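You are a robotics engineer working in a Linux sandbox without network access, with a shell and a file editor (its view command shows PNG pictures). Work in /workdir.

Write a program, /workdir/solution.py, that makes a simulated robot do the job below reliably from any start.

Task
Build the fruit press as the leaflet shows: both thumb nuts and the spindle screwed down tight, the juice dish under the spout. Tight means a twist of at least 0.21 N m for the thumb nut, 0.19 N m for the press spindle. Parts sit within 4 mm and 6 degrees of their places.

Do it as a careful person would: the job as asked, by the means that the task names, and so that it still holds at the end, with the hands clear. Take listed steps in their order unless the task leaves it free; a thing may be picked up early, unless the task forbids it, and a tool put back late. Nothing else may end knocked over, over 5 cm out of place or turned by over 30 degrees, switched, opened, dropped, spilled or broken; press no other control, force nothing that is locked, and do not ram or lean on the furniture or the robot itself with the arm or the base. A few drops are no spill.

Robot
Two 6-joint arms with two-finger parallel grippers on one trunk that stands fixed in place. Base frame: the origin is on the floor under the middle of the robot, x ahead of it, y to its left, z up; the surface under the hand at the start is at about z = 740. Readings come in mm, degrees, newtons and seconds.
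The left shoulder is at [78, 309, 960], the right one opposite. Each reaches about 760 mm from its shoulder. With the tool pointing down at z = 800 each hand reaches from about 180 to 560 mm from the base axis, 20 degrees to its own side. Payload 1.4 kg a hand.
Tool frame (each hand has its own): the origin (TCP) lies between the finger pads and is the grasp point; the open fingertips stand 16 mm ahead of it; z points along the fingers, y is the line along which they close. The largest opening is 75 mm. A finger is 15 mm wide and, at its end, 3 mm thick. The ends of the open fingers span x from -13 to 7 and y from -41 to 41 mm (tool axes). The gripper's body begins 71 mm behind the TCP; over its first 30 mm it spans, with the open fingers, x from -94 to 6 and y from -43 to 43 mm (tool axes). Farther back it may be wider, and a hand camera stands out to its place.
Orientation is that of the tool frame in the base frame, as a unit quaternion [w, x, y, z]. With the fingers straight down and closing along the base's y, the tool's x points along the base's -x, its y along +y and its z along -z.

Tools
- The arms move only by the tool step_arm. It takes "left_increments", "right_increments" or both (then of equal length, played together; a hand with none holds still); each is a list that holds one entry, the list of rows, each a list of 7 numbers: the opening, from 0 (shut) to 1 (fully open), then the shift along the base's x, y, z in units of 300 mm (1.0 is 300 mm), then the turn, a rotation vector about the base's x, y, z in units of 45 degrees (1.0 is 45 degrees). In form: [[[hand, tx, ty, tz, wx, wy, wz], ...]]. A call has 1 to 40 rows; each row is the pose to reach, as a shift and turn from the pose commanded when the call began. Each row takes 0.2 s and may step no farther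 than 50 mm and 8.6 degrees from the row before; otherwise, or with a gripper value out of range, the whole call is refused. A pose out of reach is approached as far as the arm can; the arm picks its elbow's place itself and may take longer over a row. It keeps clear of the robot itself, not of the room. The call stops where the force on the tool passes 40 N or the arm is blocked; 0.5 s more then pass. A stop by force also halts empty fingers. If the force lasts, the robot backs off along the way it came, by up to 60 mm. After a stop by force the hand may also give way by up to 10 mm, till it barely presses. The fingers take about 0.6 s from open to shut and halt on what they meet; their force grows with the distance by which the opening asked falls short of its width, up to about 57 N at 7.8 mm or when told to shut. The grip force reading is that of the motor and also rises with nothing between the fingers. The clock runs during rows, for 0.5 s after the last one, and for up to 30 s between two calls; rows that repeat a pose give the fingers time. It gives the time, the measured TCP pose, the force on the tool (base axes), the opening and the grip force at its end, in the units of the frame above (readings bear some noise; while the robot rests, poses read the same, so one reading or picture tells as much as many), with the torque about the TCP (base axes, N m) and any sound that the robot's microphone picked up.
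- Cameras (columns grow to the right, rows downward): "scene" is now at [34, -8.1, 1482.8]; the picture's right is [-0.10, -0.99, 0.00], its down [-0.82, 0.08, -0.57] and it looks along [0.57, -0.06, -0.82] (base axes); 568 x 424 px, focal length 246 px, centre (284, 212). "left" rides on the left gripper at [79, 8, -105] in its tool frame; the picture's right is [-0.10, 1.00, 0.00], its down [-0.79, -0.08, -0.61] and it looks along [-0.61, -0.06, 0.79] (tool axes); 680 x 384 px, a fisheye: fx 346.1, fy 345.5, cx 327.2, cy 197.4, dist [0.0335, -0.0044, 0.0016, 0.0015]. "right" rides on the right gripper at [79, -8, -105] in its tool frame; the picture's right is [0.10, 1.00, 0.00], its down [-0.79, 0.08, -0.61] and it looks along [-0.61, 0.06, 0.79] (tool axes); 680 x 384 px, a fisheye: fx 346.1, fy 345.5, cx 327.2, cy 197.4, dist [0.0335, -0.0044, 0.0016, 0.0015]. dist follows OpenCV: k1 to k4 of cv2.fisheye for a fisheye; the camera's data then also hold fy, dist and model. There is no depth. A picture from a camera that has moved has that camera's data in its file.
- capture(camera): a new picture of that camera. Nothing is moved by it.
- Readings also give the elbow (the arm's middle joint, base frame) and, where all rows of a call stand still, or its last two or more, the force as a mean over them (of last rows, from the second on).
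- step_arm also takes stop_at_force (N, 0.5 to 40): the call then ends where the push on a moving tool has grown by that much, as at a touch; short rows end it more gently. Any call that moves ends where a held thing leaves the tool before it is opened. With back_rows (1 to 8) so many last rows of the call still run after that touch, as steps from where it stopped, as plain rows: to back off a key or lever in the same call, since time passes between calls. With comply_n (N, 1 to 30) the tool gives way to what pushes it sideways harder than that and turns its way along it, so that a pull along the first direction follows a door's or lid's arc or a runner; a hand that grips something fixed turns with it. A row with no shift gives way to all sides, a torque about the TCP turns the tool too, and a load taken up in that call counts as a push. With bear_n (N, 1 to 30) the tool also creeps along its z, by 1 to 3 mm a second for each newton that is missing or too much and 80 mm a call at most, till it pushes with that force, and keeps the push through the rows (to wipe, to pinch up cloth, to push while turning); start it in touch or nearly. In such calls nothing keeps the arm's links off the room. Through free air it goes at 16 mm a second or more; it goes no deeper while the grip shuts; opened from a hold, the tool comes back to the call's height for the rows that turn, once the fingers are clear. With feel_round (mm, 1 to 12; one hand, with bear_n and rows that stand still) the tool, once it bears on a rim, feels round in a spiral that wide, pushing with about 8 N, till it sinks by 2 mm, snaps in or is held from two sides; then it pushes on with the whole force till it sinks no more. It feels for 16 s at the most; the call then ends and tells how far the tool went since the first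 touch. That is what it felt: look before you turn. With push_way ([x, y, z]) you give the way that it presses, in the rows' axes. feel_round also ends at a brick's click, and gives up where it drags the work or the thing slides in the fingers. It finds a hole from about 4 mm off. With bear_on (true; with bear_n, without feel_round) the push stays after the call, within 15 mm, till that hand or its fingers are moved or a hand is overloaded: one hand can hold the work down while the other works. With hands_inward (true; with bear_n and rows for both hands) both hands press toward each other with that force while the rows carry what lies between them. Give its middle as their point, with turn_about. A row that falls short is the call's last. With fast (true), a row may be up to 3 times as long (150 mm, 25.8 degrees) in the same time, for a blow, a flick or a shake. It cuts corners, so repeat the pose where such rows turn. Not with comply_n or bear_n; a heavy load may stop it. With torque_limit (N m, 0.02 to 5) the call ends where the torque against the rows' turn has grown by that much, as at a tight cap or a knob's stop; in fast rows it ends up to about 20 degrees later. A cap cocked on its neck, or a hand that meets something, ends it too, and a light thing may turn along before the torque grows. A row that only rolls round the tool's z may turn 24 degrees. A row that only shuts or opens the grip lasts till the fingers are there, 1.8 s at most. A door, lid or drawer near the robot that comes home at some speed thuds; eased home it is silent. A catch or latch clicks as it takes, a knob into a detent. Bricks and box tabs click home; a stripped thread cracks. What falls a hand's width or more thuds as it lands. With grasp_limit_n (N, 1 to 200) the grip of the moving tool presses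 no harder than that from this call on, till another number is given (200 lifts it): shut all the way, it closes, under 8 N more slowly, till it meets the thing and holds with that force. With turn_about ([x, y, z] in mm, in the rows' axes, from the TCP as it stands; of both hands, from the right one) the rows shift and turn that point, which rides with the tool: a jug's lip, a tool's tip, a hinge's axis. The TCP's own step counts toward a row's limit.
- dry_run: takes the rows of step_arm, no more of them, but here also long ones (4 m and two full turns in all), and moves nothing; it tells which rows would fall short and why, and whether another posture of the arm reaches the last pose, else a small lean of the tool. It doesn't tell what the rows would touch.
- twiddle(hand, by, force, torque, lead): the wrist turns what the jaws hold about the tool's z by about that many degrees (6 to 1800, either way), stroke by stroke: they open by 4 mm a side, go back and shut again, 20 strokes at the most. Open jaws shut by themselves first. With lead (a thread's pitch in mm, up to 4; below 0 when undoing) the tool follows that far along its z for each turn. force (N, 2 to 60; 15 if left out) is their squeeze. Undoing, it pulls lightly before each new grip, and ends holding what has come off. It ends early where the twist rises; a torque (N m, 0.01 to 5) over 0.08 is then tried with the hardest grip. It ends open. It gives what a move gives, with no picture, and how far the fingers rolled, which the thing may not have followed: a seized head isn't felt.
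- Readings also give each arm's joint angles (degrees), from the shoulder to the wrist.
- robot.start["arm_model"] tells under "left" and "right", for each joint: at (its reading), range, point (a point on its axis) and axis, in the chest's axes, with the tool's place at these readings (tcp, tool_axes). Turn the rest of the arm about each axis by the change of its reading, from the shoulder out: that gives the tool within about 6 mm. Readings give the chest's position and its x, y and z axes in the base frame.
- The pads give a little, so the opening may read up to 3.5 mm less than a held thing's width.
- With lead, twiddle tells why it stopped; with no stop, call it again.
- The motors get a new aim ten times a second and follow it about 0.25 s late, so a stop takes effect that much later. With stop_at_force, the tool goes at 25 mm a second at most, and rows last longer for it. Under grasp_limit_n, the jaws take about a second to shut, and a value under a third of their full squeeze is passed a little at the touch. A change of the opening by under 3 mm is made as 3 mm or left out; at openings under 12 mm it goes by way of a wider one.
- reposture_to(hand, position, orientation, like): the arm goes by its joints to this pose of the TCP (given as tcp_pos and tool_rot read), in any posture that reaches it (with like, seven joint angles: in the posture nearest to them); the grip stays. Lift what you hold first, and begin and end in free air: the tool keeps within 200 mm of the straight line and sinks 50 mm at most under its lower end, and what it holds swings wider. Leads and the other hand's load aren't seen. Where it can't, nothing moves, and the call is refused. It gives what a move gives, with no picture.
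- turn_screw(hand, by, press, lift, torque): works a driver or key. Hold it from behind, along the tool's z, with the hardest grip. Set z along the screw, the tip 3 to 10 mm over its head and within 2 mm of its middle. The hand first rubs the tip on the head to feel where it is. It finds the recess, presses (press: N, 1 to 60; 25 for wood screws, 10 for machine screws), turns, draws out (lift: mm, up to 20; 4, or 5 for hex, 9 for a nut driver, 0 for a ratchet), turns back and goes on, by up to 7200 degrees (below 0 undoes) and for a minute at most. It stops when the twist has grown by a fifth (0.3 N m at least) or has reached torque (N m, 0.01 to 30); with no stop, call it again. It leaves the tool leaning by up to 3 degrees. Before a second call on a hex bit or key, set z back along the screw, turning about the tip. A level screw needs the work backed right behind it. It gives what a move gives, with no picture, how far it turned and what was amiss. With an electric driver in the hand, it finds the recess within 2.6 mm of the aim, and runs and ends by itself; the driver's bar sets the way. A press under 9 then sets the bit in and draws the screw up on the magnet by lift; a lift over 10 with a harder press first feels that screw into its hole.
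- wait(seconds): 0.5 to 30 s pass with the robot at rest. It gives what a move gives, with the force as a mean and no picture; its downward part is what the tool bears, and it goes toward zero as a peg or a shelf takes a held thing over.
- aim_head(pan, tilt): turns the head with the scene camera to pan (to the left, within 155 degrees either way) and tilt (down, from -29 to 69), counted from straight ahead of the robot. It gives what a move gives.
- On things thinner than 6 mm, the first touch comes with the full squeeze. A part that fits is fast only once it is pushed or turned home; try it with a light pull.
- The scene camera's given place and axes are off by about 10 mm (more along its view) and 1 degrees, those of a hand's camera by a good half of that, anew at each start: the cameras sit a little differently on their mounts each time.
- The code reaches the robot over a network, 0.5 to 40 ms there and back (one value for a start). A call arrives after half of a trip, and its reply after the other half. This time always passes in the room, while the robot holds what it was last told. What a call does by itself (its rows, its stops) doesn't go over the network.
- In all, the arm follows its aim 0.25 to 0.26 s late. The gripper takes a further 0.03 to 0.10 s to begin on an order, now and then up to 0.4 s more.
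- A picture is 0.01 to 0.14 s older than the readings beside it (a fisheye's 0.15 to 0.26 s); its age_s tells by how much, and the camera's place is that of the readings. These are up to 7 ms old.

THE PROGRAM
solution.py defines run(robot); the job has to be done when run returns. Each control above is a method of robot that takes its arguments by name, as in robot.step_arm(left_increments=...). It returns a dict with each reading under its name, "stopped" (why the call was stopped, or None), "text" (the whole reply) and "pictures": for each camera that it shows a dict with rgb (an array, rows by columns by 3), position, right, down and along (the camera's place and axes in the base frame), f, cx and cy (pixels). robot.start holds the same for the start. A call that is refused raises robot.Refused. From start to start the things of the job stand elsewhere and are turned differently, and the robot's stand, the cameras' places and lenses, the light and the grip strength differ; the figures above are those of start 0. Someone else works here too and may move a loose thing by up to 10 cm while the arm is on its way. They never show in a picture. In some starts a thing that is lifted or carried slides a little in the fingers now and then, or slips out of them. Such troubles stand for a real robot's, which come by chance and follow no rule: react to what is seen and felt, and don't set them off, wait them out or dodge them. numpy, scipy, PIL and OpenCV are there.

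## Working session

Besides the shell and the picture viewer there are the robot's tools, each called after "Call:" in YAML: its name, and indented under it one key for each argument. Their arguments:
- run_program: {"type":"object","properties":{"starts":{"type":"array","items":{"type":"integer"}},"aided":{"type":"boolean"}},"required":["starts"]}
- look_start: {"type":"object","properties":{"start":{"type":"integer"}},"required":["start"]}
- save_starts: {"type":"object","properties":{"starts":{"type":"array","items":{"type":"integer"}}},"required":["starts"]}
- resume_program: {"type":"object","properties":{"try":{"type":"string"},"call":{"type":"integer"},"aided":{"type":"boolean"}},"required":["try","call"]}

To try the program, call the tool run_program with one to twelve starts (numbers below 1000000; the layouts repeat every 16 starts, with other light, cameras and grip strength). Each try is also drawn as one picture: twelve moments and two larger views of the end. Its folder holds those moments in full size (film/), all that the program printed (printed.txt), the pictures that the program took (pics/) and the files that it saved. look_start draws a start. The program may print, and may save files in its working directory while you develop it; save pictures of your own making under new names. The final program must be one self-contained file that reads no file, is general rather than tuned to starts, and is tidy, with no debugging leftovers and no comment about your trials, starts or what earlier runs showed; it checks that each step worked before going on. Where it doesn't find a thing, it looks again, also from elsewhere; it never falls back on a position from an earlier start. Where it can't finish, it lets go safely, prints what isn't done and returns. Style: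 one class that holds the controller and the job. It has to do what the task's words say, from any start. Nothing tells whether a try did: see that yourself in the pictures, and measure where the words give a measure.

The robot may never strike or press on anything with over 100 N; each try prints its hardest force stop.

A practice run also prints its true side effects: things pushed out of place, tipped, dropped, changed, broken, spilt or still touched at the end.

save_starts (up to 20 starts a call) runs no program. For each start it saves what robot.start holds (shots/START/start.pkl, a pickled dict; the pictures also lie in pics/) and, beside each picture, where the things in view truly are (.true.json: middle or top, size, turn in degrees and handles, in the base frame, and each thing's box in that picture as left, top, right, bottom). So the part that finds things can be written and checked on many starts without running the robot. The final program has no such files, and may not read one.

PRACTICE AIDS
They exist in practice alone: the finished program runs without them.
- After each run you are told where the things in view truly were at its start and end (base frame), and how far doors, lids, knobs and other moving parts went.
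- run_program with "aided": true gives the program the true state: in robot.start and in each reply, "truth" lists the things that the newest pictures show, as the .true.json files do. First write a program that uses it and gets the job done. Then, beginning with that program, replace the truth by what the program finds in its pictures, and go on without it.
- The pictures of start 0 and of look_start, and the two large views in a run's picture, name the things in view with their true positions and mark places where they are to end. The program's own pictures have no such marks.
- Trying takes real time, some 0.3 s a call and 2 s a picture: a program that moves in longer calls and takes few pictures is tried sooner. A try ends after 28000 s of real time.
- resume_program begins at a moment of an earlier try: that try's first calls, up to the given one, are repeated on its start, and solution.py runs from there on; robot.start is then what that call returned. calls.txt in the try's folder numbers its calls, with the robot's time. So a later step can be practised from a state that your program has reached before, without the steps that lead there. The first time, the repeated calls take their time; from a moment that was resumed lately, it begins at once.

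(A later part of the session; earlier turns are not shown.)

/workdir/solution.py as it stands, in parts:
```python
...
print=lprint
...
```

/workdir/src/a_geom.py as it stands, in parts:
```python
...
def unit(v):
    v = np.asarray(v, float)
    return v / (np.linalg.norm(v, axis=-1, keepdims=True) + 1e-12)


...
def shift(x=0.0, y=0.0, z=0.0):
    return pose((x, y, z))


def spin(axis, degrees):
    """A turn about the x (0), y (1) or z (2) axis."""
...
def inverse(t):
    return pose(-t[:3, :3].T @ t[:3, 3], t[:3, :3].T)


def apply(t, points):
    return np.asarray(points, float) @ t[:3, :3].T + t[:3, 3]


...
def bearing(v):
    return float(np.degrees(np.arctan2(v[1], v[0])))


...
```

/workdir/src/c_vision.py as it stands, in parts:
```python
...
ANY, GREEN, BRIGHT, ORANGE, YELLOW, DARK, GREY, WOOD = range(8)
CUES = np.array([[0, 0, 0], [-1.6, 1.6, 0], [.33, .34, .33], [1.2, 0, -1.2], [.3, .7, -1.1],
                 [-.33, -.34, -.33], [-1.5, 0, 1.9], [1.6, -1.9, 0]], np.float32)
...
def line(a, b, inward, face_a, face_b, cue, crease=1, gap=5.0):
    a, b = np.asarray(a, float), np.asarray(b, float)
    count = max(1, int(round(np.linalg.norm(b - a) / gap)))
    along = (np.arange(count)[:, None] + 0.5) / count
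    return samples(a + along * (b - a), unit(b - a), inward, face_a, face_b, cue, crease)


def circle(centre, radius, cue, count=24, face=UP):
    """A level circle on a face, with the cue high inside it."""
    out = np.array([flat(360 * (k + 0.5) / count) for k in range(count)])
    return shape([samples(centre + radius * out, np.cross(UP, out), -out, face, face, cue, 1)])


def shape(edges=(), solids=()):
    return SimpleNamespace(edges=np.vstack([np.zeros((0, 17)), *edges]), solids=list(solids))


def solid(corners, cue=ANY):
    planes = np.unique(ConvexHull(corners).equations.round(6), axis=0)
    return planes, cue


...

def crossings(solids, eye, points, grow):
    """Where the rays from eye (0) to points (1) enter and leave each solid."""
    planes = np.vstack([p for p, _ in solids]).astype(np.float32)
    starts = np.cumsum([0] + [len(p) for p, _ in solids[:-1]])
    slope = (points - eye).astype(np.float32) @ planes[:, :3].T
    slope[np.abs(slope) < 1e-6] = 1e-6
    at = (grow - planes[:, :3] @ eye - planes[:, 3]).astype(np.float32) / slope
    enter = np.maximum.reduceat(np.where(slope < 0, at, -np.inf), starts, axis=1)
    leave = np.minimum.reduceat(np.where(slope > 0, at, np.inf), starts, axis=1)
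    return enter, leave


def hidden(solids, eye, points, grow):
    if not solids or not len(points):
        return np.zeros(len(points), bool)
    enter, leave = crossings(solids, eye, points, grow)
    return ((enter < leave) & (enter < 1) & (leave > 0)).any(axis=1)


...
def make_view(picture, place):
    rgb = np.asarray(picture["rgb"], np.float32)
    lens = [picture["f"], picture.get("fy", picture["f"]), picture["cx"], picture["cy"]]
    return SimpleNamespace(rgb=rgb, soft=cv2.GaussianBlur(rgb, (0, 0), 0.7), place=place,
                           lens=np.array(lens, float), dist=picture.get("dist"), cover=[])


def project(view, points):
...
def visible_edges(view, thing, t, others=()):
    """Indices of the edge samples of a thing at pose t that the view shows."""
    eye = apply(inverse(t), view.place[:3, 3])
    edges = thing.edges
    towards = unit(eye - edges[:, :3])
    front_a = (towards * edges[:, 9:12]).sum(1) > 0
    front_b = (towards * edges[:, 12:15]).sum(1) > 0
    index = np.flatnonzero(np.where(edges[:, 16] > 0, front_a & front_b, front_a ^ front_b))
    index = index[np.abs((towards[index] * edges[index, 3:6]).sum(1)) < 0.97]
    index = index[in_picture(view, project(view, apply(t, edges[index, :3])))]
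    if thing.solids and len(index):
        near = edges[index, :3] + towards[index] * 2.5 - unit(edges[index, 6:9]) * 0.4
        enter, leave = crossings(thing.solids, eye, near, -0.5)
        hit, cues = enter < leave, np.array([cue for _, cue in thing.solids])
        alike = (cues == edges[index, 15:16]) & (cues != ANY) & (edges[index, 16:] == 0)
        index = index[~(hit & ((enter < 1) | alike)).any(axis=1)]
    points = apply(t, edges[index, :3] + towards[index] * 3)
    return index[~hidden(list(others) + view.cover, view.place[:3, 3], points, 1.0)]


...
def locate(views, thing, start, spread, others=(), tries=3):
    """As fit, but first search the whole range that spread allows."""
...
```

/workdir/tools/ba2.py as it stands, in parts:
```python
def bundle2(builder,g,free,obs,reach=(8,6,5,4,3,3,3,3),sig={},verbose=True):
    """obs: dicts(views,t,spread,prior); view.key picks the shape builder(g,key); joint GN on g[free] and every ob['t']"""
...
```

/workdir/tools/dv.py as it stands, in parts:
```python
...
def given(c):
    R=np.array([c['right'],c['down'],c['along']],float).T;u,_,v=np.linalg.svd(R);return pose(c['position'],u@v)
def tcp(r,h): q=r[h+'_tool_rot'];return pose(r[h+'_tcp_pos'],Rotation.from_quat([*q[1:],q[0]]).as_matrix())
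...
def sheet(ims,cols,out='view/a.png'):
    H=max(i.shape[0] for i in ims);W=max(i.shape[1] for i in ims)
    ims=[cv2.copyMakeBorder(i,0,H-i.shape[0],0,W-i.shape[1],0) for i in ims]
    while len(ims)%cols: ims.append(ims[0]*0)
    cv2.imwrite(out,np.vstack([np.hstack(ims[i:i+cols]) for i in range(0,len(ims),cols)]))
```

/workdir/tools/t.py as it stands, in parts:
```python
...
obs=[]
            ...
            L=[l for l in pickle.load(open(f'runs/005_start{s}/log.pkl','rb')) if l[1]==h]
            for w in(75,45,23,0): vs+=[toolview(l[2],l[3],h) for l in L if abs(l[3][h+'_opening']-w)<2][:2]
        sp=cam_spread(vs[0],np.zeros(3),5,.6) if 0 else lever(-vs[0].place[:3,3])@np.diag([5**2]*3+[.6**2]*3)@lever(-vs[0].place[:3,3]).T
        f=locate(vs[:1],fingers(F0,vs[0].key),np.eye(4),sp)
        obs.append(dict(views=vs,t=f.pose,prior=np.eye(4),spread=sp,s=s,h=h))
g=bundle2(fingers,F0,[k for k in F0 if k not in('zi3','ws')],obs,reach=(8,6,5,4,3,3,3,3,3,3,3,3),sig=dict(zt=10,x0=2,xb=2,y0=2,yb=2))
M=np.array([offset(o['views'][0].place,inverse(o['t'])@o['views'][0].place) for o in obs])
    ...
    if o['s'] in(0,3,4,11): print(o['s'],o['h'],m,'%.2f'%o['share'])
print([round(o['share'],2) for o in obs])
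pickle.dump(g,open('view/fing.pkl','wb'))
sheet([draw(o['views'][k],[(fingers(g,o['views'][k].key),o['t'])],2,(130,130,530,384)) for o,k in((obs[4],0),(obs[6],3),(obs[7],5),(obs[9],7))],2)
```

View /workdir/view/a.png

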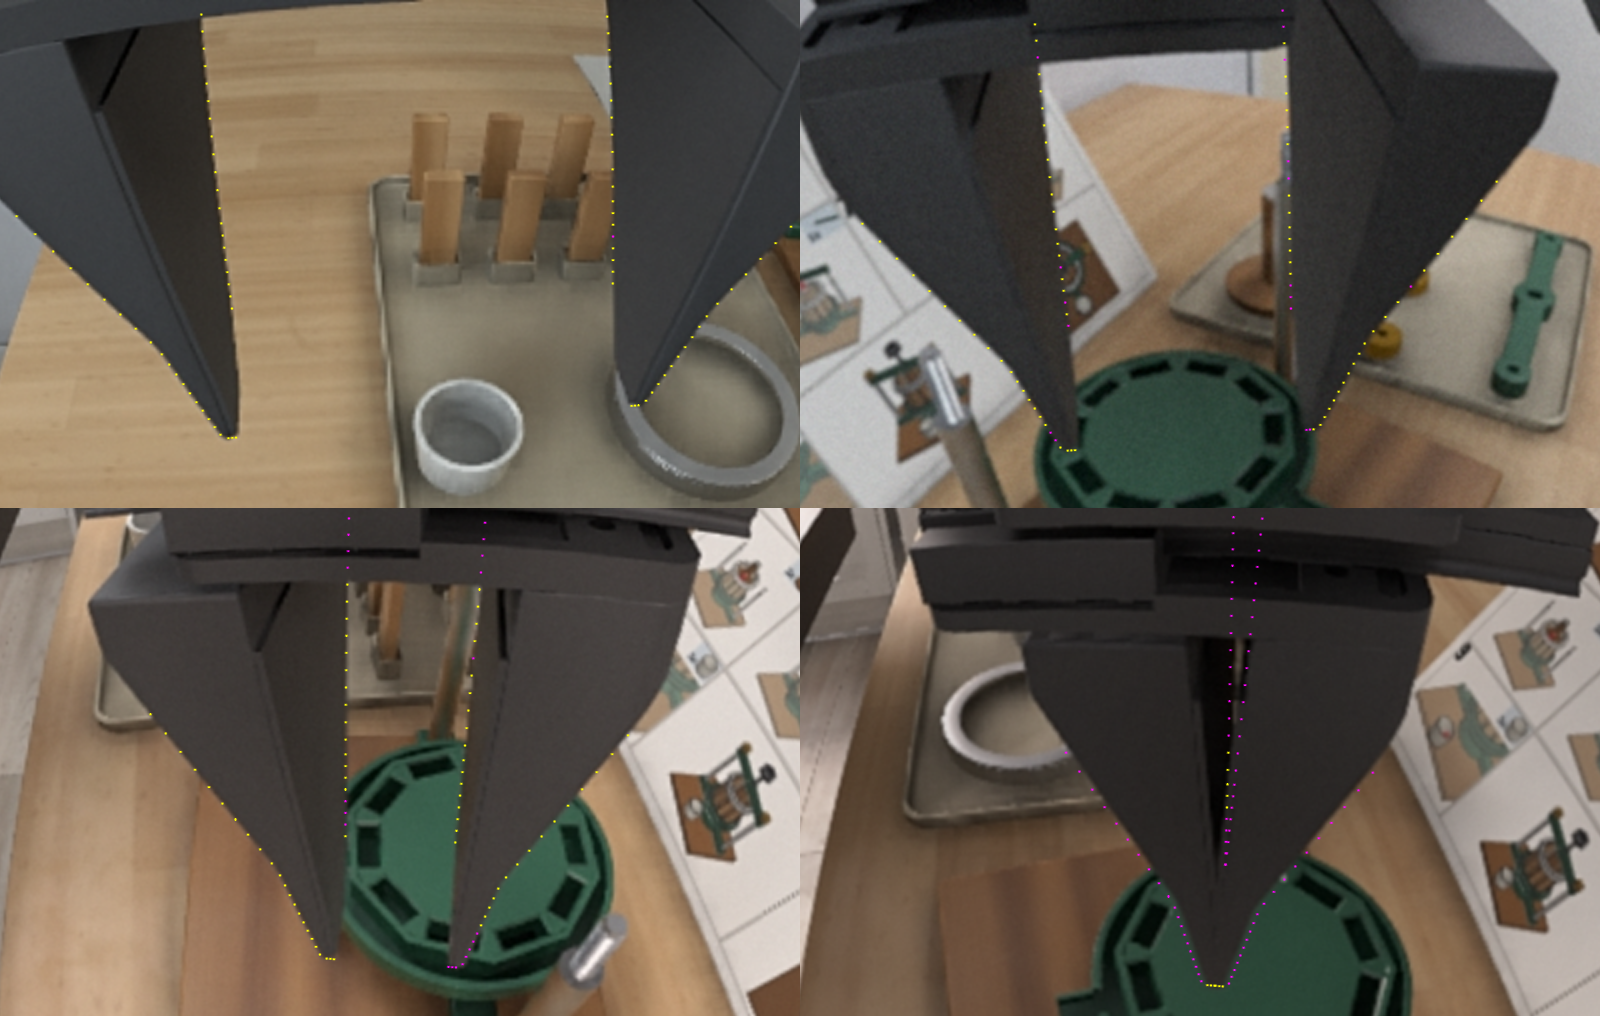

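```bash
cd /workdir && cat > tools/fm.py <<'E'
exec(open('/workdir/tools/dv.py').read());exec(open('/workdir/tools/ba2.py').read())
F0=dict(i0=-50,i1=-35,i2=-21,i3=-10,zt=14,x0=7,xk=7,xb=7,tt=3,t1=7,z1=-12,t2=19,y0=0,yb=0,ws=1,a=0,az=0,ax=0)
def fingers(g,w):
    g=SimpleNamespace(**g);E=[]
    for s in(-1,1):
        y=lambda z:w/2+(w-40)/2*(g.ws-1)/20+g.y0+g.yb*(16-z)/60
        I=[(g.i0,y(-40),-40),(g.i1,y(-24),-24),(g.i2,y(-8),-8),(g.i3,y(5),5)]
        y2=y(16)
        Q=[(g.x0,y2+g.tt,g.zt),(g.xk,y2+g.t1,g.z1),(g.xb,y2+g.t2,-45)]
        f=np.array([1,s,1.]);n=unit([.5,0,-1]);d=np.array([g.ax*s,0,g.az*s])
        def L(a,b,inw,cnt): a,b=np.array(a)*f+d,np.array(b)*f+d;E.append(line(a,b,np.array(inw)*f,n,n,DARK,1,np.linalg.norm(b-a)/cnt))
        if w>15:
          for a,b in zip(I,I[1:]): L(a,b,(0,1,0),7)
        for a,b in zip(Q,Q[1:]): L(a,b,(0,-1,0),12)
        L((g.x0,y2+.6,g.zt),(g.x0,y2+g.tt-.8,g.zt),(0,0,-1),3)
    return shape(E)
def toolview(c,r,h):
    v=make_view(c,inverse(tcp(r,h))@given(c));v.key=round(r[h+'_opening'],1);return v
E
python - <<'E'
s=open('/workdir/tools/t.py').read()
s=s.replace("g=bundle2(fingers,F0,[k for k in F0 if k not in('zi3','ws')],obs,reach=(8,6,5,4,3,3,3,3,3,3,3,3),sig=dict(zt=10,x0=2,xb=2,y0=2,yb=2))",
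"""g=F0
for rep in range(3):
    g=bundle2(fingers,g,[k for k in F0 if k not in('a',)],obs,reach=(9,8,6,5,4,3,3),sig=dict(zt=3,x0=2,xb=2,xk=2,y0=2,yb=2))
    for o in obs:
        if o['share']<.8: o['t']=locate(o['views'][:1],fingers(g,o['views'][0].key),np.eye(4),o['spread']).pose""").replace("[round(o['share'],2) for o in obs]","np.array([o['share'] for o in obs])")
open('/workdir/tools/t.py','w').write(s)
E
python tools/t.py
```

```text
0 share 0.653 min 0.41 rms 0.597
6 share 0.851 min 0.59 rms 0.476
i0=-54.35(1.78) i1=-40.05(1.74) i2=-25.87(1.74) i3=-13.84(1.79) zt=13.46(1.32) x0=7.39(0.81) xk=7.33(0.80) xb=8.13(0.78) tt=3.00(0.15) t1=7.85(0.15) z1=-13.21(1.12) t2=20.20(0.45) y0=-0.68(0.29) yb=3.52(0.19) ws=1.08(0.22) az=-0.28(0.14) ax=0.13(0.07)
0 share 0.842 min 0.58 rms 0.489
6 share 0.854 min 0.65 rms 0.473
i0=-56.24(1.79) i1=-41.89(1.75) i2=-27.58(1.75) i3=-15.72(1.79) zt=14.29(1.32) x0=7.23(0.81) xk=6.99(0.80) xb=7.66(0.79) tt=2.83(0.15) t1=7.83(0.15) z1=-12.39(1.12) t2=20.67(0.46) y0=-0.41(0.30) yb=3.60(0.19) ws=1.32(0.22) az=-0.30(0.14) ax=0.14(0.07)
0 share 0.843 min 0.57 rms 0.484
6 share 0.849 min 0.64 rms 0.474
i0=-57.70(1.80) i1=-43.36(1.76) i2=-29.03(1.76) i3=-17.29(1.78) zt=15.17(1.33) x0=6.78(0.81) xk=6.51(0.80) xb=7.19(0.79) tt=2.76(0.15) t1=7.81(0.15) z1=-11.66(1.12) t2=20.93(0.46) y0=-0.20(0.30) yb=3.59(0.20) ws=1.48(0.22) az=-0.30(0.14) ax=0.15(0.07)
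mount mean [ 0.51 -0.75 -0.25 -0.03 -0.01  0.07] sd [5.12 3.21 5.54 0.27 0.31 0.32]
[0.16 0.2  0.38 0.25 0.24 0.31] [0.1  0.07 0.2  0.1  0.14 0.11]
0 left [-0.7  -0.39 -6.6  -0.25  0.46 -0.01] 0.74
0 right [ 1.15 -2.15 -6.86  0.36  0.03  0.41] 0.73
3 left [-0.69 -2.93  5.95 -0.02 -0.21  0.1 ] 0.78
3 right [-2.08 -1.74  4.59 -0.43 -0.46  0.74] 0.72
4 left [ 6.5   1.87 -4.05 -0.02  0.21 -0.46] 0.67
4 right [-3.49  3.35 -1.5  -0.23 -0.79  0.12] 0.64
11 left [-1.13  1.27  1.88  0.32 -0.43 -0.19] 0.66
11 right [1.38 0.64 1.89 0.28 0.07 0.14] 0.74
[0.74 0.73 0.96 0.94 0.93 0.79 0.78 0.72 0.67 0.64 0.92 0.95 0.95 0.83 0.92 0.85 0.94 0.95 0.9  0.82 0.86 0.96 0.66 0.74 0.93 0.94 0.92 0.81 0.96 0.83 0.92 0.73]
```

```bash
cd /workdir && python - <<'E'
s=open('/workdir/tools/t.py').read()
s=s.replace("g=F0\n","g={**pickle.load(open('view/fing.pkl','rb')),'zt':15.8,'x0':6.8,'ws':1,'az':0,'ax':0}\n").replace("not in('a',)","not in('a','zt','x0','ws','az','ax')").replace("(75,45,23,0)","(75,45)").replace("[5**2]*3+[.6**2]*3","[5.5**2]*3+[.35**2]*3").replace("range(3)","range(2)").replace("(obs[7],5),(obs[9],7)","(obs[7],4),(obs[31],0)")
open('/workdir/tools/t.py','w').write(s)
E
python tools/t.py
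```

```text
0 share 0.647 min 0.18 rms 0.550
6 share 0.876 min 0.55 rms 0.412
i0=-55.30(0.82) i1=-40.85(0.66) i2=-26.56(0.62) i3=-14.59(0.74) xk=6.69(0.33) xb=6.91(0.37) tt=3.46(0.20) t1=8.32(0.19) z1=-11.03(0.53) t2=22.22(0.40) y0=-0.52(0.16) yb=3.59(0.28)
0 share 0.876 min 0.61 rms 0.406
6 share 0.882 min 0.72 rms 0.409
i0=-55.02(0.82) i1=-40.56(0.66) i2=-26.27(0.63) i3=-14.26(0.74) xk=6.84(0.33) xb=7.03(0.37) tt=3.53(0.20) t1=8.32(0.19) z1=-11.25(0.53) t2=22.17(0.40) y0=-0.53(0.16) yb=3.60(0.28)
mount mean [ 0.46 -0.75  0.48 -0.01  0.01  0.08] sd [5.14 3.56 5.49 0.2  0.22 0.24]
[0.16 0.17 0.39 0.21 0.22 0.25] [0.1  0.1  0.21 0.12 0.14 0.16]
0 left [-0.65 -0.46 -5.99 -0.17  0.36 -0.02] 0.83
0 right [ 1.02 -2.   -6.31  0.28  0.15  0.45] 0.83
3 left [-0.93 -1.62  6.99  0.3  -0.16  0.64] 0.89
3 right [-1.95 -1.24  5.16 -0.32 -0.44  0.84] 0.82
4 left [ 6.52  2.58 -2.99  0.15  0.13 -0.19] 0.79
4 right [-4.04  3.3  -1.39 -0.21 -0.36  0.07] 0.73
11 left [-1.15  0.53  2.45  0.23 -0.42 -0.33] 0.82
11 right [ 1.63  0.6   2.33  0.32 -0.04  0.17] 0.84
[0.83 0.83 0.95 0.94 0.94 0.82 0.89 0.82 0.79 0.73 0.93 0.94 0.96 0.85 0.93 0.86 0.96 0.97 0.89 0.83 0.85 0.98 0.82 0.84 0.93 0.94 0.91 0.82 0.98 0.84 0.94 0.72]
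```

View /workdir/view/a.png

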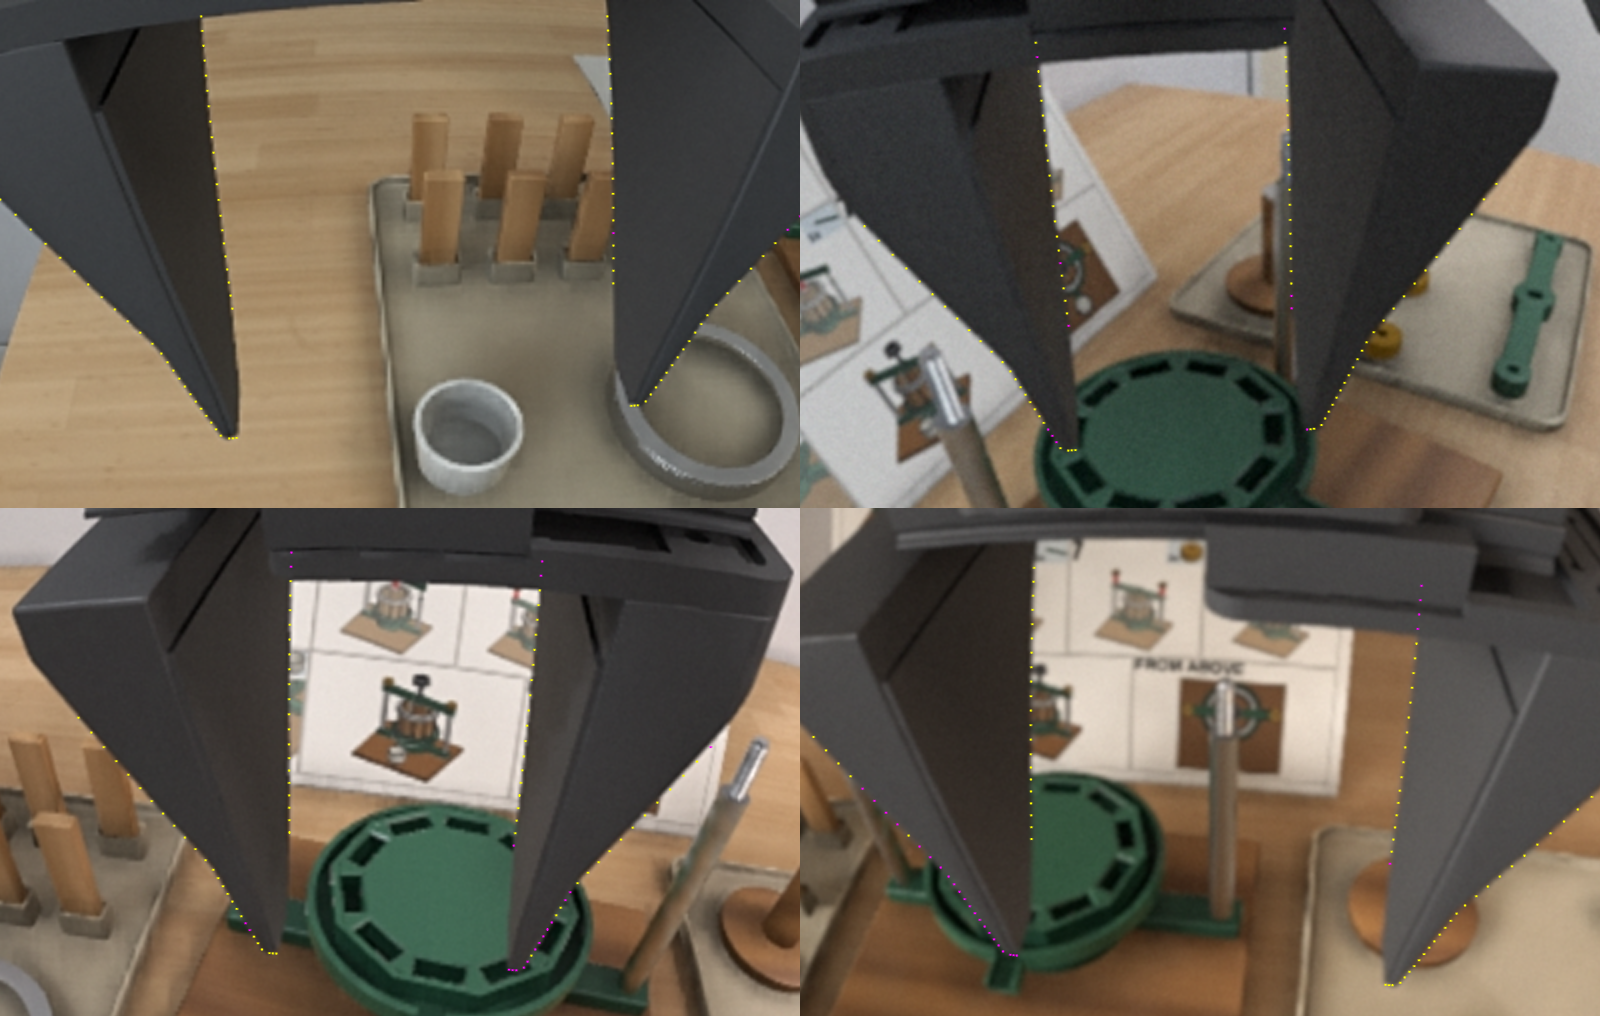

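```bash
cd /workdir
cat runs/006_start2/out.txt | grep -v snap | cut -c1-150; python - <<'E'
import pickle
S=pickle.load(open('/workdir/shots/0/start.pkl','rb'));c=S['pictures']['left']
print({k:v for k,v in c.items() if k!='rgb'})
D=pickle.load(open('/workdir/runs/005_start0/data.pkl','rb'));print(type(D),len(D),D[0])
E
```

```text
arr [0.2 0.1 0.5] [-0.03 -0.21 -0.15] [3.9, -2.3, 2.2] 25.7
wait [ 0.  -0.3  0.1] [ 0.03 -0.11 -0.26] [-0.1, -0.7, -0.1] 26.7
wait [ 0.  -0.3  0. ] [ 0.03 -0.11 -0.26] [-0.2, 0.3, 0.5] 27.7
wait [ 0.  -0.2  0. ] [ 0.03 -0.11 -0.26] [-0.1, -0.1, -0.1] 28.7
wait [ 0.  -0.2  0. ] [ 0.03 -0.11 -0.26] [-0.2, 0.9, -0.2] 29.8
(1, 0, 0) [-0.9  0.  -0.1] [ 0.03 -0.11 -0.26] [-2.8, 0.2, -1.0] 30.5
(2, 0, 0) [-0.8  0.   0.8] [-0.   -0.22 -0.25] [-1.7, 0.9, -1.1] 31.2
(3, 0, 0) [-1.1 -0.7 -0.5] [ 0.03 -0.11 -0.26] [-1.6, 0.6, -0.6] 31.9
(3, 1, 0) [-0.3 -0.4  0. ] [ 0.   -0.07 -0.13] [-0.6, 0.2, -0.8] 32.7
(3, 2, 0) [ 0.1 -0.4  0.5] [-0.    0.04 -0.03] [3.4, -2.5, 0.9] 33.5
(3, 3, 0) [ 0.1 -1.4  0.2] [-0.    0.04 -0.03] [0.7, -0.8, 0.5] 34.2
(3, 3, -1) [-0.6 -0.4 -0.1] [0.14 0.16 0.02] [0.5, 0.3, 0.2] 35.0
(3, 3, -2) [-0.9 -0.4  0.1] [0.11 0.16 0.13] [1.3, -0.4, 1.3] 35.7
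(3, 3, -3) [-0.5 -0.1  0.5] [0.08 0.06 0.13] [4.4, -2.6, 1.4] 36.4
(3, 3, -10) [-0.8 -0.2  0.4] [0.21 0.14 0.16] [2.0, -0.9, 1.9] 37.1
(3, 3, -10) [-0.8 -0.2  0.3] [0.11 0.16 0.13] [-0.4, -0.2, 1.4] 37.9
(3, 3, -10) [-0.8 -0.1  0.3] [0.11 0.16 0.13] [0.8, -0.7, 0.3] 38.6
(0, 0, 0) [ 0.5  1.5 -4.5] [0.2  0.37 0.  ] [-0.8, 1.9, -1.6] 39.3
wait [ 0.5  1.4 -4.2] [0.2  0.37 0.  ] [-0.3, -0.4, -1.1] 40.9
(1, 0, 0) [ 0.5  0.8 -2. ] [0.14 0.16 0.02] [-0.6, 1.2, -0.5] 42.2
(2, 0, 0) [ 0.5  0.6 -0.1] [-0.    0.04 -0.03] [-1.0, 0.2, -0.4] 43.5
(3, 0, 0) [-0.2  0.8  0.1] [-0.03 -0.06 -0.02] [-0.9, 0.7, -1.0] 44.8
(3, 1, 0) [0.5 0.1 1. ] [ 0.05 -0.19  0.02] [-1.3, 1.2, -0.2] 46.2
(3, 2, 0) [ 0.6 -0.2  1.3] [ 0.04 -0.08  0.11] [-0.5, -0.4, 0.0] 47.5
(3, 3, 0) [ 0.7 -1.   1.3] [ 0.04 -0.08  0.11] [-0.3, 0.3, 0.3] 48.8
(3, 3, -1) [ 0.  -0.6 -0.1] [0.08 0.06 0.13] [0.6, -0.3, -0.5] 50.2
(3, 3, -2) [-0.7 -0.4 -0.7] [0.11 0.16 0.13] [1.1, 0.0, 0.2] 51.5
(3, 3, -3) [-0.6 -0.5  0.3] [0.11 0.16 0.13] [-0.3, -0.3, 0.0] 52.8
(3, 3, -10) [-0.1 -1.1  1.8] [ 0.04 -0.08  0.11] [1.3, -0.1, 1.3] 54.1
(3, 3, -10) [-0.1 -1.1  1.7] [ 0.04 -0.08  0.11] [0.0, 0.2, 0.3] 55.5
(3, 3, -10) [-0.1 -1.1  1.7] [ 0.04 -0.08  0.11] [1.2, 0.0, 0.3] 56.8
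(0, 0, 0) [ 0.4  1.1 -4. ] [0.23 0.5  0.02] [-0.7, -0.2, -0.4] 58.1
wait [ 0.5  1.1 -4. ] [0.23 0.5  0.02] [0.9, 0.3, -0.5] 59.6
slow [0.1 0.2 0.3] [0.14 0.16 0.02] [0.7, -1.1, 0.5] 63.1
slow [0.7 0.4 1. ] [-0.    0.04 -0.03] [2.8, -1.6, 0.7] 66.6
slow [0.1 0.1 0.1] [ 0.04  0.18 -0.01] [1.2, -1.4, 0.9] 70.0
saf None [-0.2 -0.7 -0.5] [ 0.03  0.04 -0.14] [0.9, -0.6, 0.8] 72.3
saf None [ 0.4 -0.5  2.8] [-0.03 -0.06 -0.02] [0.5, -0.6, 0.8] 74.5
saf None [-1.1  0.5 -0.5] [ 0.04  0.18 -0.01] [1.7, -0.7, 1.1] 76.8
{'position': array([ 196.6,  447.1, 1117.1]), 'right': array([0.0988, 0.9951, 0.0105]), 'down': array([ 0.7865, -0.0846,  0.6118]), 'along': array([ 0.6097, -0.0523, -0.7909]), 'f': 346.1, 'cx': 327.2, 'cy': 197.4, 'fy': 345.5, 'dist': array([ 0.0335, -0.0044,  0.0016,  0.0015]), 'model': 'fisheye', 'age_s': 0.193}
<class 'list'> 52 ('left', array([29.1062682 , 33.65556412, 63.59609368, 74.05772054, 79.86486007,
       -9.13138476]), array([29.14459091, 33.24518598, 63.3881748 , 74.37562459, 80.13129458,
       -9.13687057]), [-3.1, 1.3, -1.3], [-0.03, -0.01, -0.02])
```

```bash
cd /workdir && cat > tools/t.py <<'E'
exec(open('/workdir/tools/dv.py').read())
for r in ('003','004'):
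    L=pickle.load(open(f'runs/{r}_start0/log.pkl','rb'))
    print(r,[(i,l[0],l[1][0]) for i,l in enumerate(L)])
E
python tools/t.py
```

```text
003 [(0, 'leaf', 'r'), (1, 'leaf2', 'r'), (2, 'leaf3', 'r'), (3, 'base', 'r'), (4, 'base2', 'r'), (5, 'base3', 'r'), (6, 'tray', 'r'), (7, 'spindle', 'r'), (8, 'plate', 'r'), (9, 'beam', 'r'), (10, 'staves', 'l'), (11, 'staves2', 'l'), (12, 'hoop', 'l'), (13, 'dish', 'l'), (14, '', 's')]
004 [(0, 'leaf2', 'r'), (1, 'leaf2', 'r'), (2, 'leaf2', 'r'), (3, 'leaf2', 'r'), (4, 'leaf2', 'r'), (5, 'spindle', 'r'), (6, 'spindle', 'r'), (7, 'spindle', 'r'), (8, 'staves2', 'l'), (9, 'staves2', 'l'), (10, 'staves2', 'l'), (11, 'staves2', 'l'), (12, 'staves2', 'l'), (13, 'staves2', 'l'), (14, 'staves2', 'l'), (15, 'held', 'r'), (16, 'held', 'r'), (17, '', 's')]
```

```bash
cd /workdir && cat > tools/t.py <<'E'
exec(open('/workdir/tools/dv.py').read())
A=pickle.load(open('runs/003_start0/log.pkl','rb'));B=pickle.load(open('runs/004_start0/log.pkl','rb'))
ims=[np.asarray(l[2]['rgb'])[::-1,::-1,::-1][:,60:620] for l in (A[6],A[7],A[8],A[9],A[11],A[12],A[13],B[5],B[6])]
sheet(ims,3)
E
python tools/t.py
```

```text
(no output)
```

View /workdir/view/a.png

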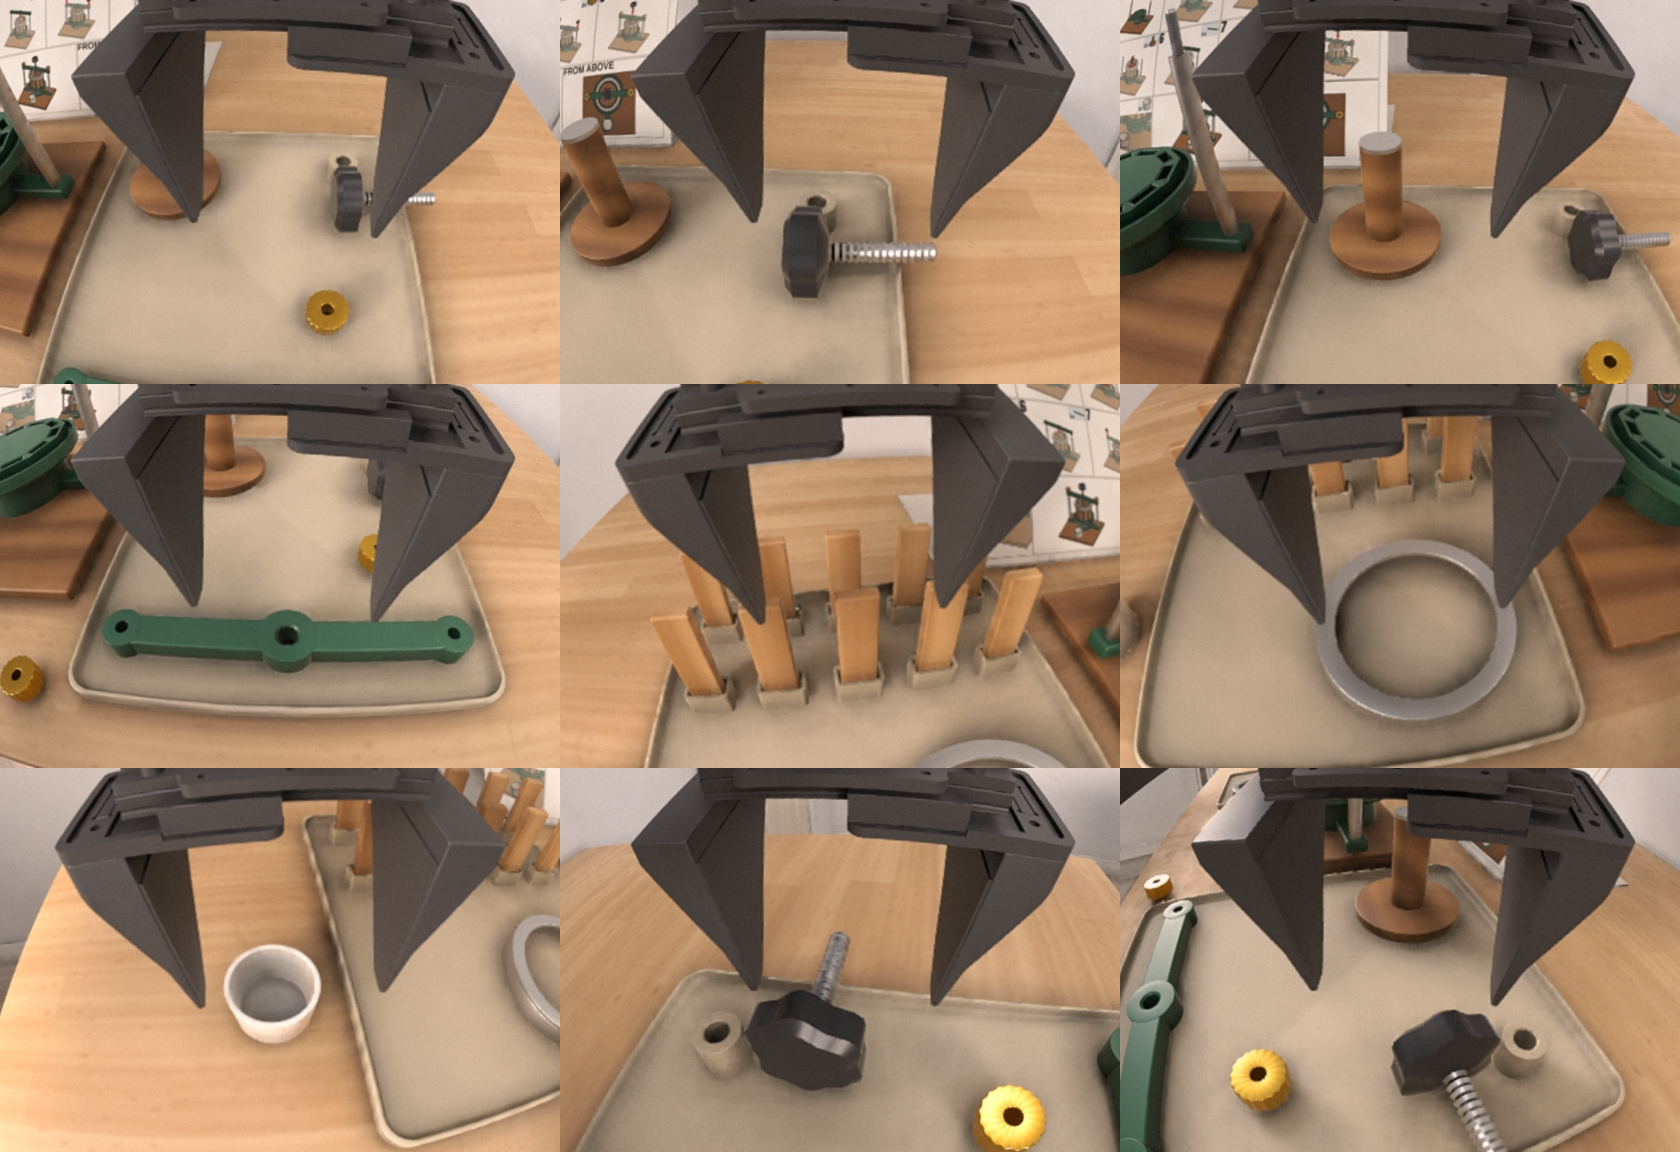

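```bash
cd /workdir && cat > src/b_arm.py <<'E'
# ---------------------------------------------------------------------------
# The arms: kinematics, and their bulk as balls (x, y, z, radius)
# ---------------------------------------------------------------------------
JOINT_LOW = np.array([-148.0, -88.0, 2.0, -88.0, 2.0, -118.0])
JOINT_HIGH = np.array([173.0, 118.0, 175.0, 88.0, 178.0, 118.0])
JOINT_PLAY = np.array([0.13, 0.0, 0.0, 0.0, 0.06, 0.06])
FLANGE = shift(166.3, 0, -44) @ spin(1, 90)
WIDEST = 75.0


def links(side, q):
    """The poses of the forearm, of the wrist and of the tool; side is 1 for the left arm."""
    upper = shift(60, 300 * side, 960) @ spin(2, -side * q[0]) @ shift(20) @ spin(1, q[1])
    fore = upper @ shift(z=264) @ spin(1, q[2] - 90)
    wrist = fore @ shift(245, 0, 60) @ spin(1, q[3])
    hand = wrist @ shift(74) @ spin(2, side * (q[4] - 90)) @ spin(0, -side * q[5])
    return fore, wrist, hand @ FLANGE


def forward(side, q):
    return links(side, q)[2]


def joints_for(side, t):
    """The joint angles that put the tool at t, or None where the arm is too short."""
    wrist = apply(t, (44, 0, -166.3)) - (60, 300 * side, 960)
    swing = bearing(wrist)
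    axes = (spin(2, -swing) @ t)[:3, :3]
    yaw, pitch = np.arcsin(np.clip(axes[1, 2], -1, 1)), np.arctan2(-axes[2, 2], axes[0, 2])
    x = np.hypot(wrist[0], wrist[1]) - 20 - 74 * np.cos(pitch)
    z = wrist[2] + 74 * np.sin(pitch)
    bend = (264 ** 2 + x * x + z * z - 245 ** 2 - 60 ** 2) / (2 * 264 * np.hypot(x, z))
    if abs(bend) > 1:
        return None
    upper = np.arctan2(x, z) - np.arccos(bend)
    fore = np.arctan2(60, 245) - np.arctan2(z - 264 * np.cos(upper), x - 264 * np.sin(upper))
    upper, fore, pitch, yaw = np.degrees([upper, fore, pitch, yaw])
    across = axes[:, 1] @ (spin(1, pitch) @ spin(2, yaw))[:3, :3]
    return np.array([-side * swing, upper, 90 + fore - upper, pitch - fore, 90 + side * yaw,
                     -side * bearing(across[1:])])


def slack(q):
    """How many degrees a posture is from the nearest limit or from a stretched elbow."""
    if q is None:
        return -np.inf
    return min((q - JOINT_LOW).min(), (JOINT_HIGH - q).min(), (150 - q[2]) / 2)


def string(a, b, count):
    return np.linspace(a, b, count)


FINGER_BALLS = np.vstack([
    string((7 - r, r, z, r), (back + r, r, z, r), count)
    for z, r, back, count in ((14, 2.0, -6, 3), (9, 2.4, -11, 4), (3, 2.9, -17, 4), (-4, 3.5, -23, 5),
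                              (-12, 4.5, -31, 5), (-22, 6.5, -41, 5), (-34, 9, -53, 5),
                              (-48, 12, -72, 5), (-62, 13, -92, 5))])
BODY_BALLS = np.vstack([string((x, -30, -86, 24), (x, 30, -86, 24), 3) for x in (-76, -44, -12)]
                       + [string((-44, 0, -115, 38), (-44, 0, -166, 38), 3),
                          string((10, 0, -118, 18), (58, 0, -118, 18), 3), [(84, 0, -113, 26)]])
WRIST_BALLS = string((0, 0, 0, 45), (60, 0, 0, 42), 2)
FOREARM_BALLS = string((0, 0, 20, 50), (205, 0, 60, 40), 5)


def moved_balls(balls, t):
    return np.column_stack([apply(t, balls[:, :3]), balls[:, 3]])


def arm_balls(side, q, opening):
    fore, wrist, hand = links(side, q)
    finger = FINGER_BALLS + (0, opening / 2, 0, 0)
    gripper = np.vstack([finger, finger * (1, -1, 1, 1), BODY_BALLS])
    return np.vstack([moved_balls(gripper, hand), moved_balls(WRIST_BALLS, wrist),
                      moved_balls(FOREARM_BALLS, fore)])
E
python - <<'E'
s=open('/workdir/src/c_vision.py').read()
s=s.replace('''def hidden(solids, eye, points, grow):
    if not solids or not len(points):
        return np.zeros(len(points), bool)
    enter, leave = crossings(solids, eye, points, grow)
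    return ((enter < leave) & (enter < 1) & (leave > 0)).any(axis=1)
''','''def hidden(solids, balls, eye, points):
    """Which points the solids or the balls hide from the eye."""
    way, centres = points - eye, balls[:, :3] - eye
    length = np.linalg.norm(way, axis=1, keepdims=True)
    along = way / length @ centres.T
    nearest = np.clip(along, 0, length)
    squares = (centres ** 2).sum(axis=1) - 2 * along * nearest + nearest ** 2
    result = (squares < (balls[:, 3] + 1.0) ** 2).any(axis=1)
    if solids and len(points):
        enter, leave = crossings(solids, eye, points, 1.0)
        result |= ((enter < leave) & (enter < 1) & (leave > 0)).any(axis=1)
    return result


def gaps(solids, balls):
    """The distance of each ball from the nearest of the solids."""
    planes, starts = stacked(solids)
    heights = balls[:, :3].astype(np.float32) @ planes[:, :3].T + planes[:, 3]
    return np.maximum.reduceat(heights, starts, axis=1).min(axis=1) - balls[:, 3]
''')
s=s.replace('''def crossings(solids, eye, points, grow):
    """Where the rays from eye (0) to points (1) enter and leave each solid."""
    planes = np.vstack([p for p, _ in solids]).astype(np.float32)
    starts = np.cumsum([0] + [len(p) for p, _ in solids[:-1]])
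''','''def stacked(solids):
    planes = np.vstack([p for p, _ in solids]).astype(np.float32)
    return planes, np.cumsum([0] + [len(p) for p, _ in solids[:-1]])


def crossings(solids, eye, points, grow):
    """Where the rays from eye (0) to points (1) enter and leave each solid."""
    planes, starts = stacked(solids)
''')
s=s.replace("cover=[])","cover=np.zeros((0, 4)))")
s=s.replace("hidden(list(others) + view.cover, view.place[:3, 3], points, 1.0)","hidden(others, view.cover, view.place[:3, 3], points)")
s=s.replace("[1.2, 0, -1.2]","[1.2, .2, -1.1]")
s=s.replace('''        near = edges[index, :3] + towards[index] * 2.5 - unit(edges[index, 6:9]) * 0.4
        enter, leave = crossings(thing.solids, eye, near, -0.5)
''','''        inward = edges[index, 6:9]
        inward = unit(inward - towards[index] * (inward * towards[index]).sum(1, keepdims=True))
        near = edges[index, :3] + towards[index] * 2.5 - inward * 0.8 * (edges[index, 16:] == 0)
        enter, leave = crossings(thing.solids, eye, near, -0.4)
''')
open('/workdir/src/c_vision.py','w').write(s)
E
cat > tools/t.py <<'E'
exec(open('/workdir/tools/dv.py').read())
rng=np.random.default_rng(0)
for s in(1,-1):
    q=np.array([20,30,70,60,100,40.])+rng.normal(0,10,6);print(q,joints_for(s,forward(s,q))-q)
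for q2 in (130,150,160,166.2,175):
    f,w,t=links(1,[0,30,q2,0,90,0]);print(q2,np.linalg.norm(w[:3,3]-[80,300,960]))
for q2 in (2,14,30,50):
    f,w,t=links(1,[0,30,q2,0,90,0]);print(q2,np.linalg.norm(w[:3,3]-[80,300,960]))
L=pickle.load(open('runs/006_start2/log.pkl','rb'));ims=[]
for l in [l for l in L if l[1]=='right'][:6:1]:
    c,r=l[2],l[3];v=make_view(c,given(c));B=arm_balls(1,joints_for(1,tcp(r,'left')),r['left_opening'])
    im=np.clip(v.rgb,0,255).astype(np.uint8)[:,:,::-1].copy()
    for b in B:
        d=np.linalg.norm(b[:3]-v.place[:3,3]);cv2.circle(im,tuple((project(v,b[:3])*16).astype(int).tolist()),int(16*346*b[3]/d),(0,255,255),1,cv2.LINE_AA,4)
    ims.append(im[::-1,::-1][:,60:620].copy())
sheet(ims,3)
E
python tools/t.py
```

```text
[21.26 28.68 76.4  61.05 94.64 43.62] [  9.65 -11.81  21.14  -8.38   2.24   9.43]
[33.04 39.47 62.96 47.35 93.77 40.41] [  7.7  -11.55  26.68 -14.46   3.84   6.7 ]
130 272.8338006350359
150 192.69653283451942
160 150.3248506258765
166.2 123.49821653359585
175 84.93731679949401
2 513.5248907684277
14 516.2388408514613
30 511.067555449918
50 490.65292534240524
```

View /workdir/view/a.png

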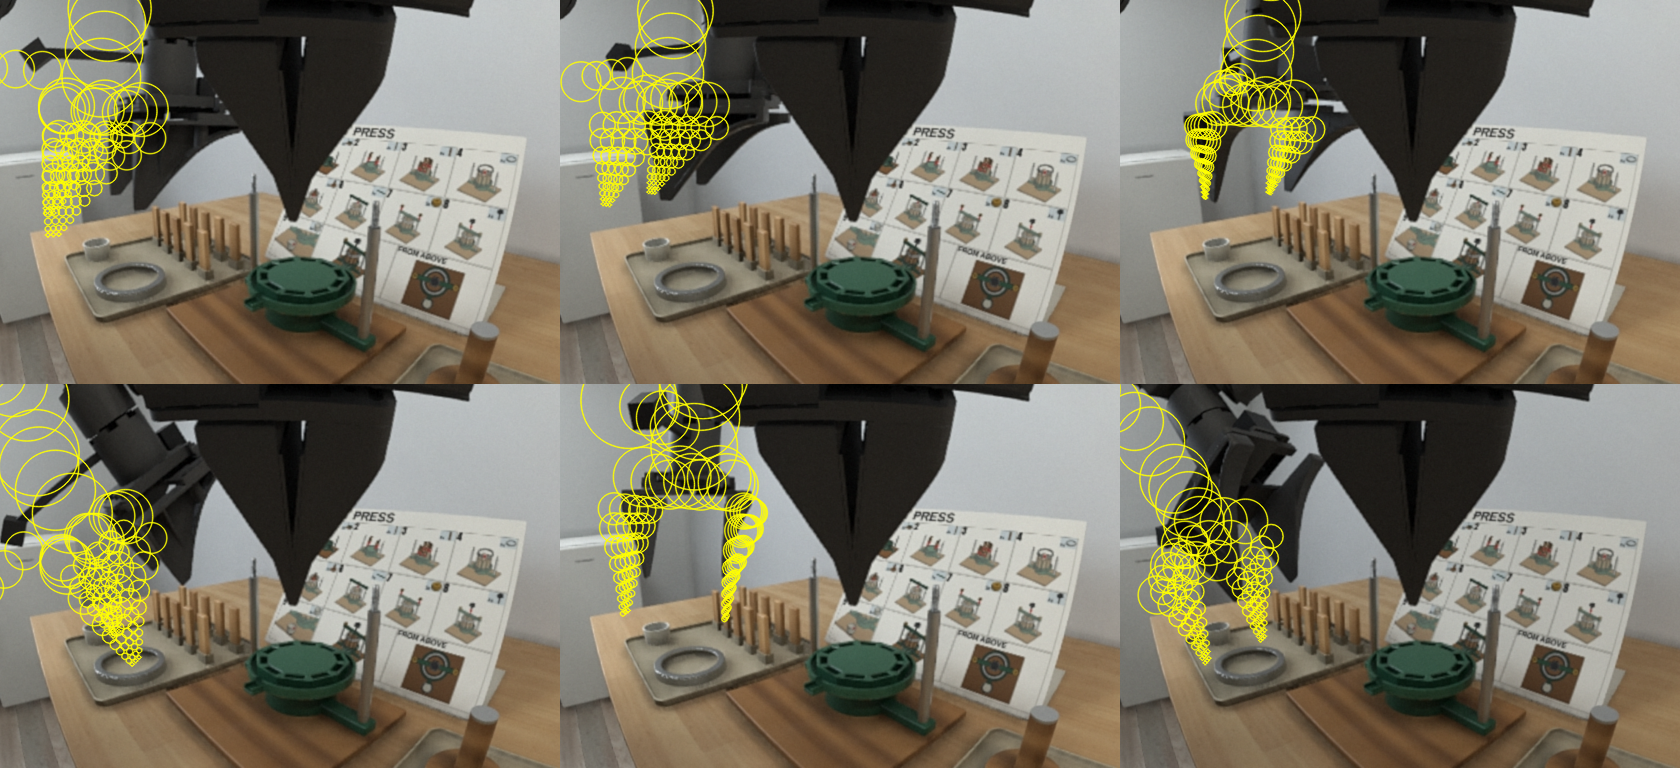

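```bash
cd /workdir && sed -i 's/apply(t, (44, 0, -166.3))/apply(t, (-44, 0, -166.3))/; s|(150 - q\[2\]) / 2)|(q[2] - 18) / 2)|' src/b_arm.py && sed -i 's/\[:,60:620\].copy())/[:330,60:400].copy())/; s/^sheet(ims,3)/sheet([cv2.resize(i,None,fx=1.4,fy=1.4) for i in ims],3)/' tools/t.py && python tools/t.py | head -2
```

```text
[21.26 28.68 76.4  61.05 94.64 43.62] [-0. -0. -0.  0.  0.  0.]
[33.04 39.47 62.96 47.35 93.77 40.41] [ 0.  0. -0.  0.  0.  0.]
```

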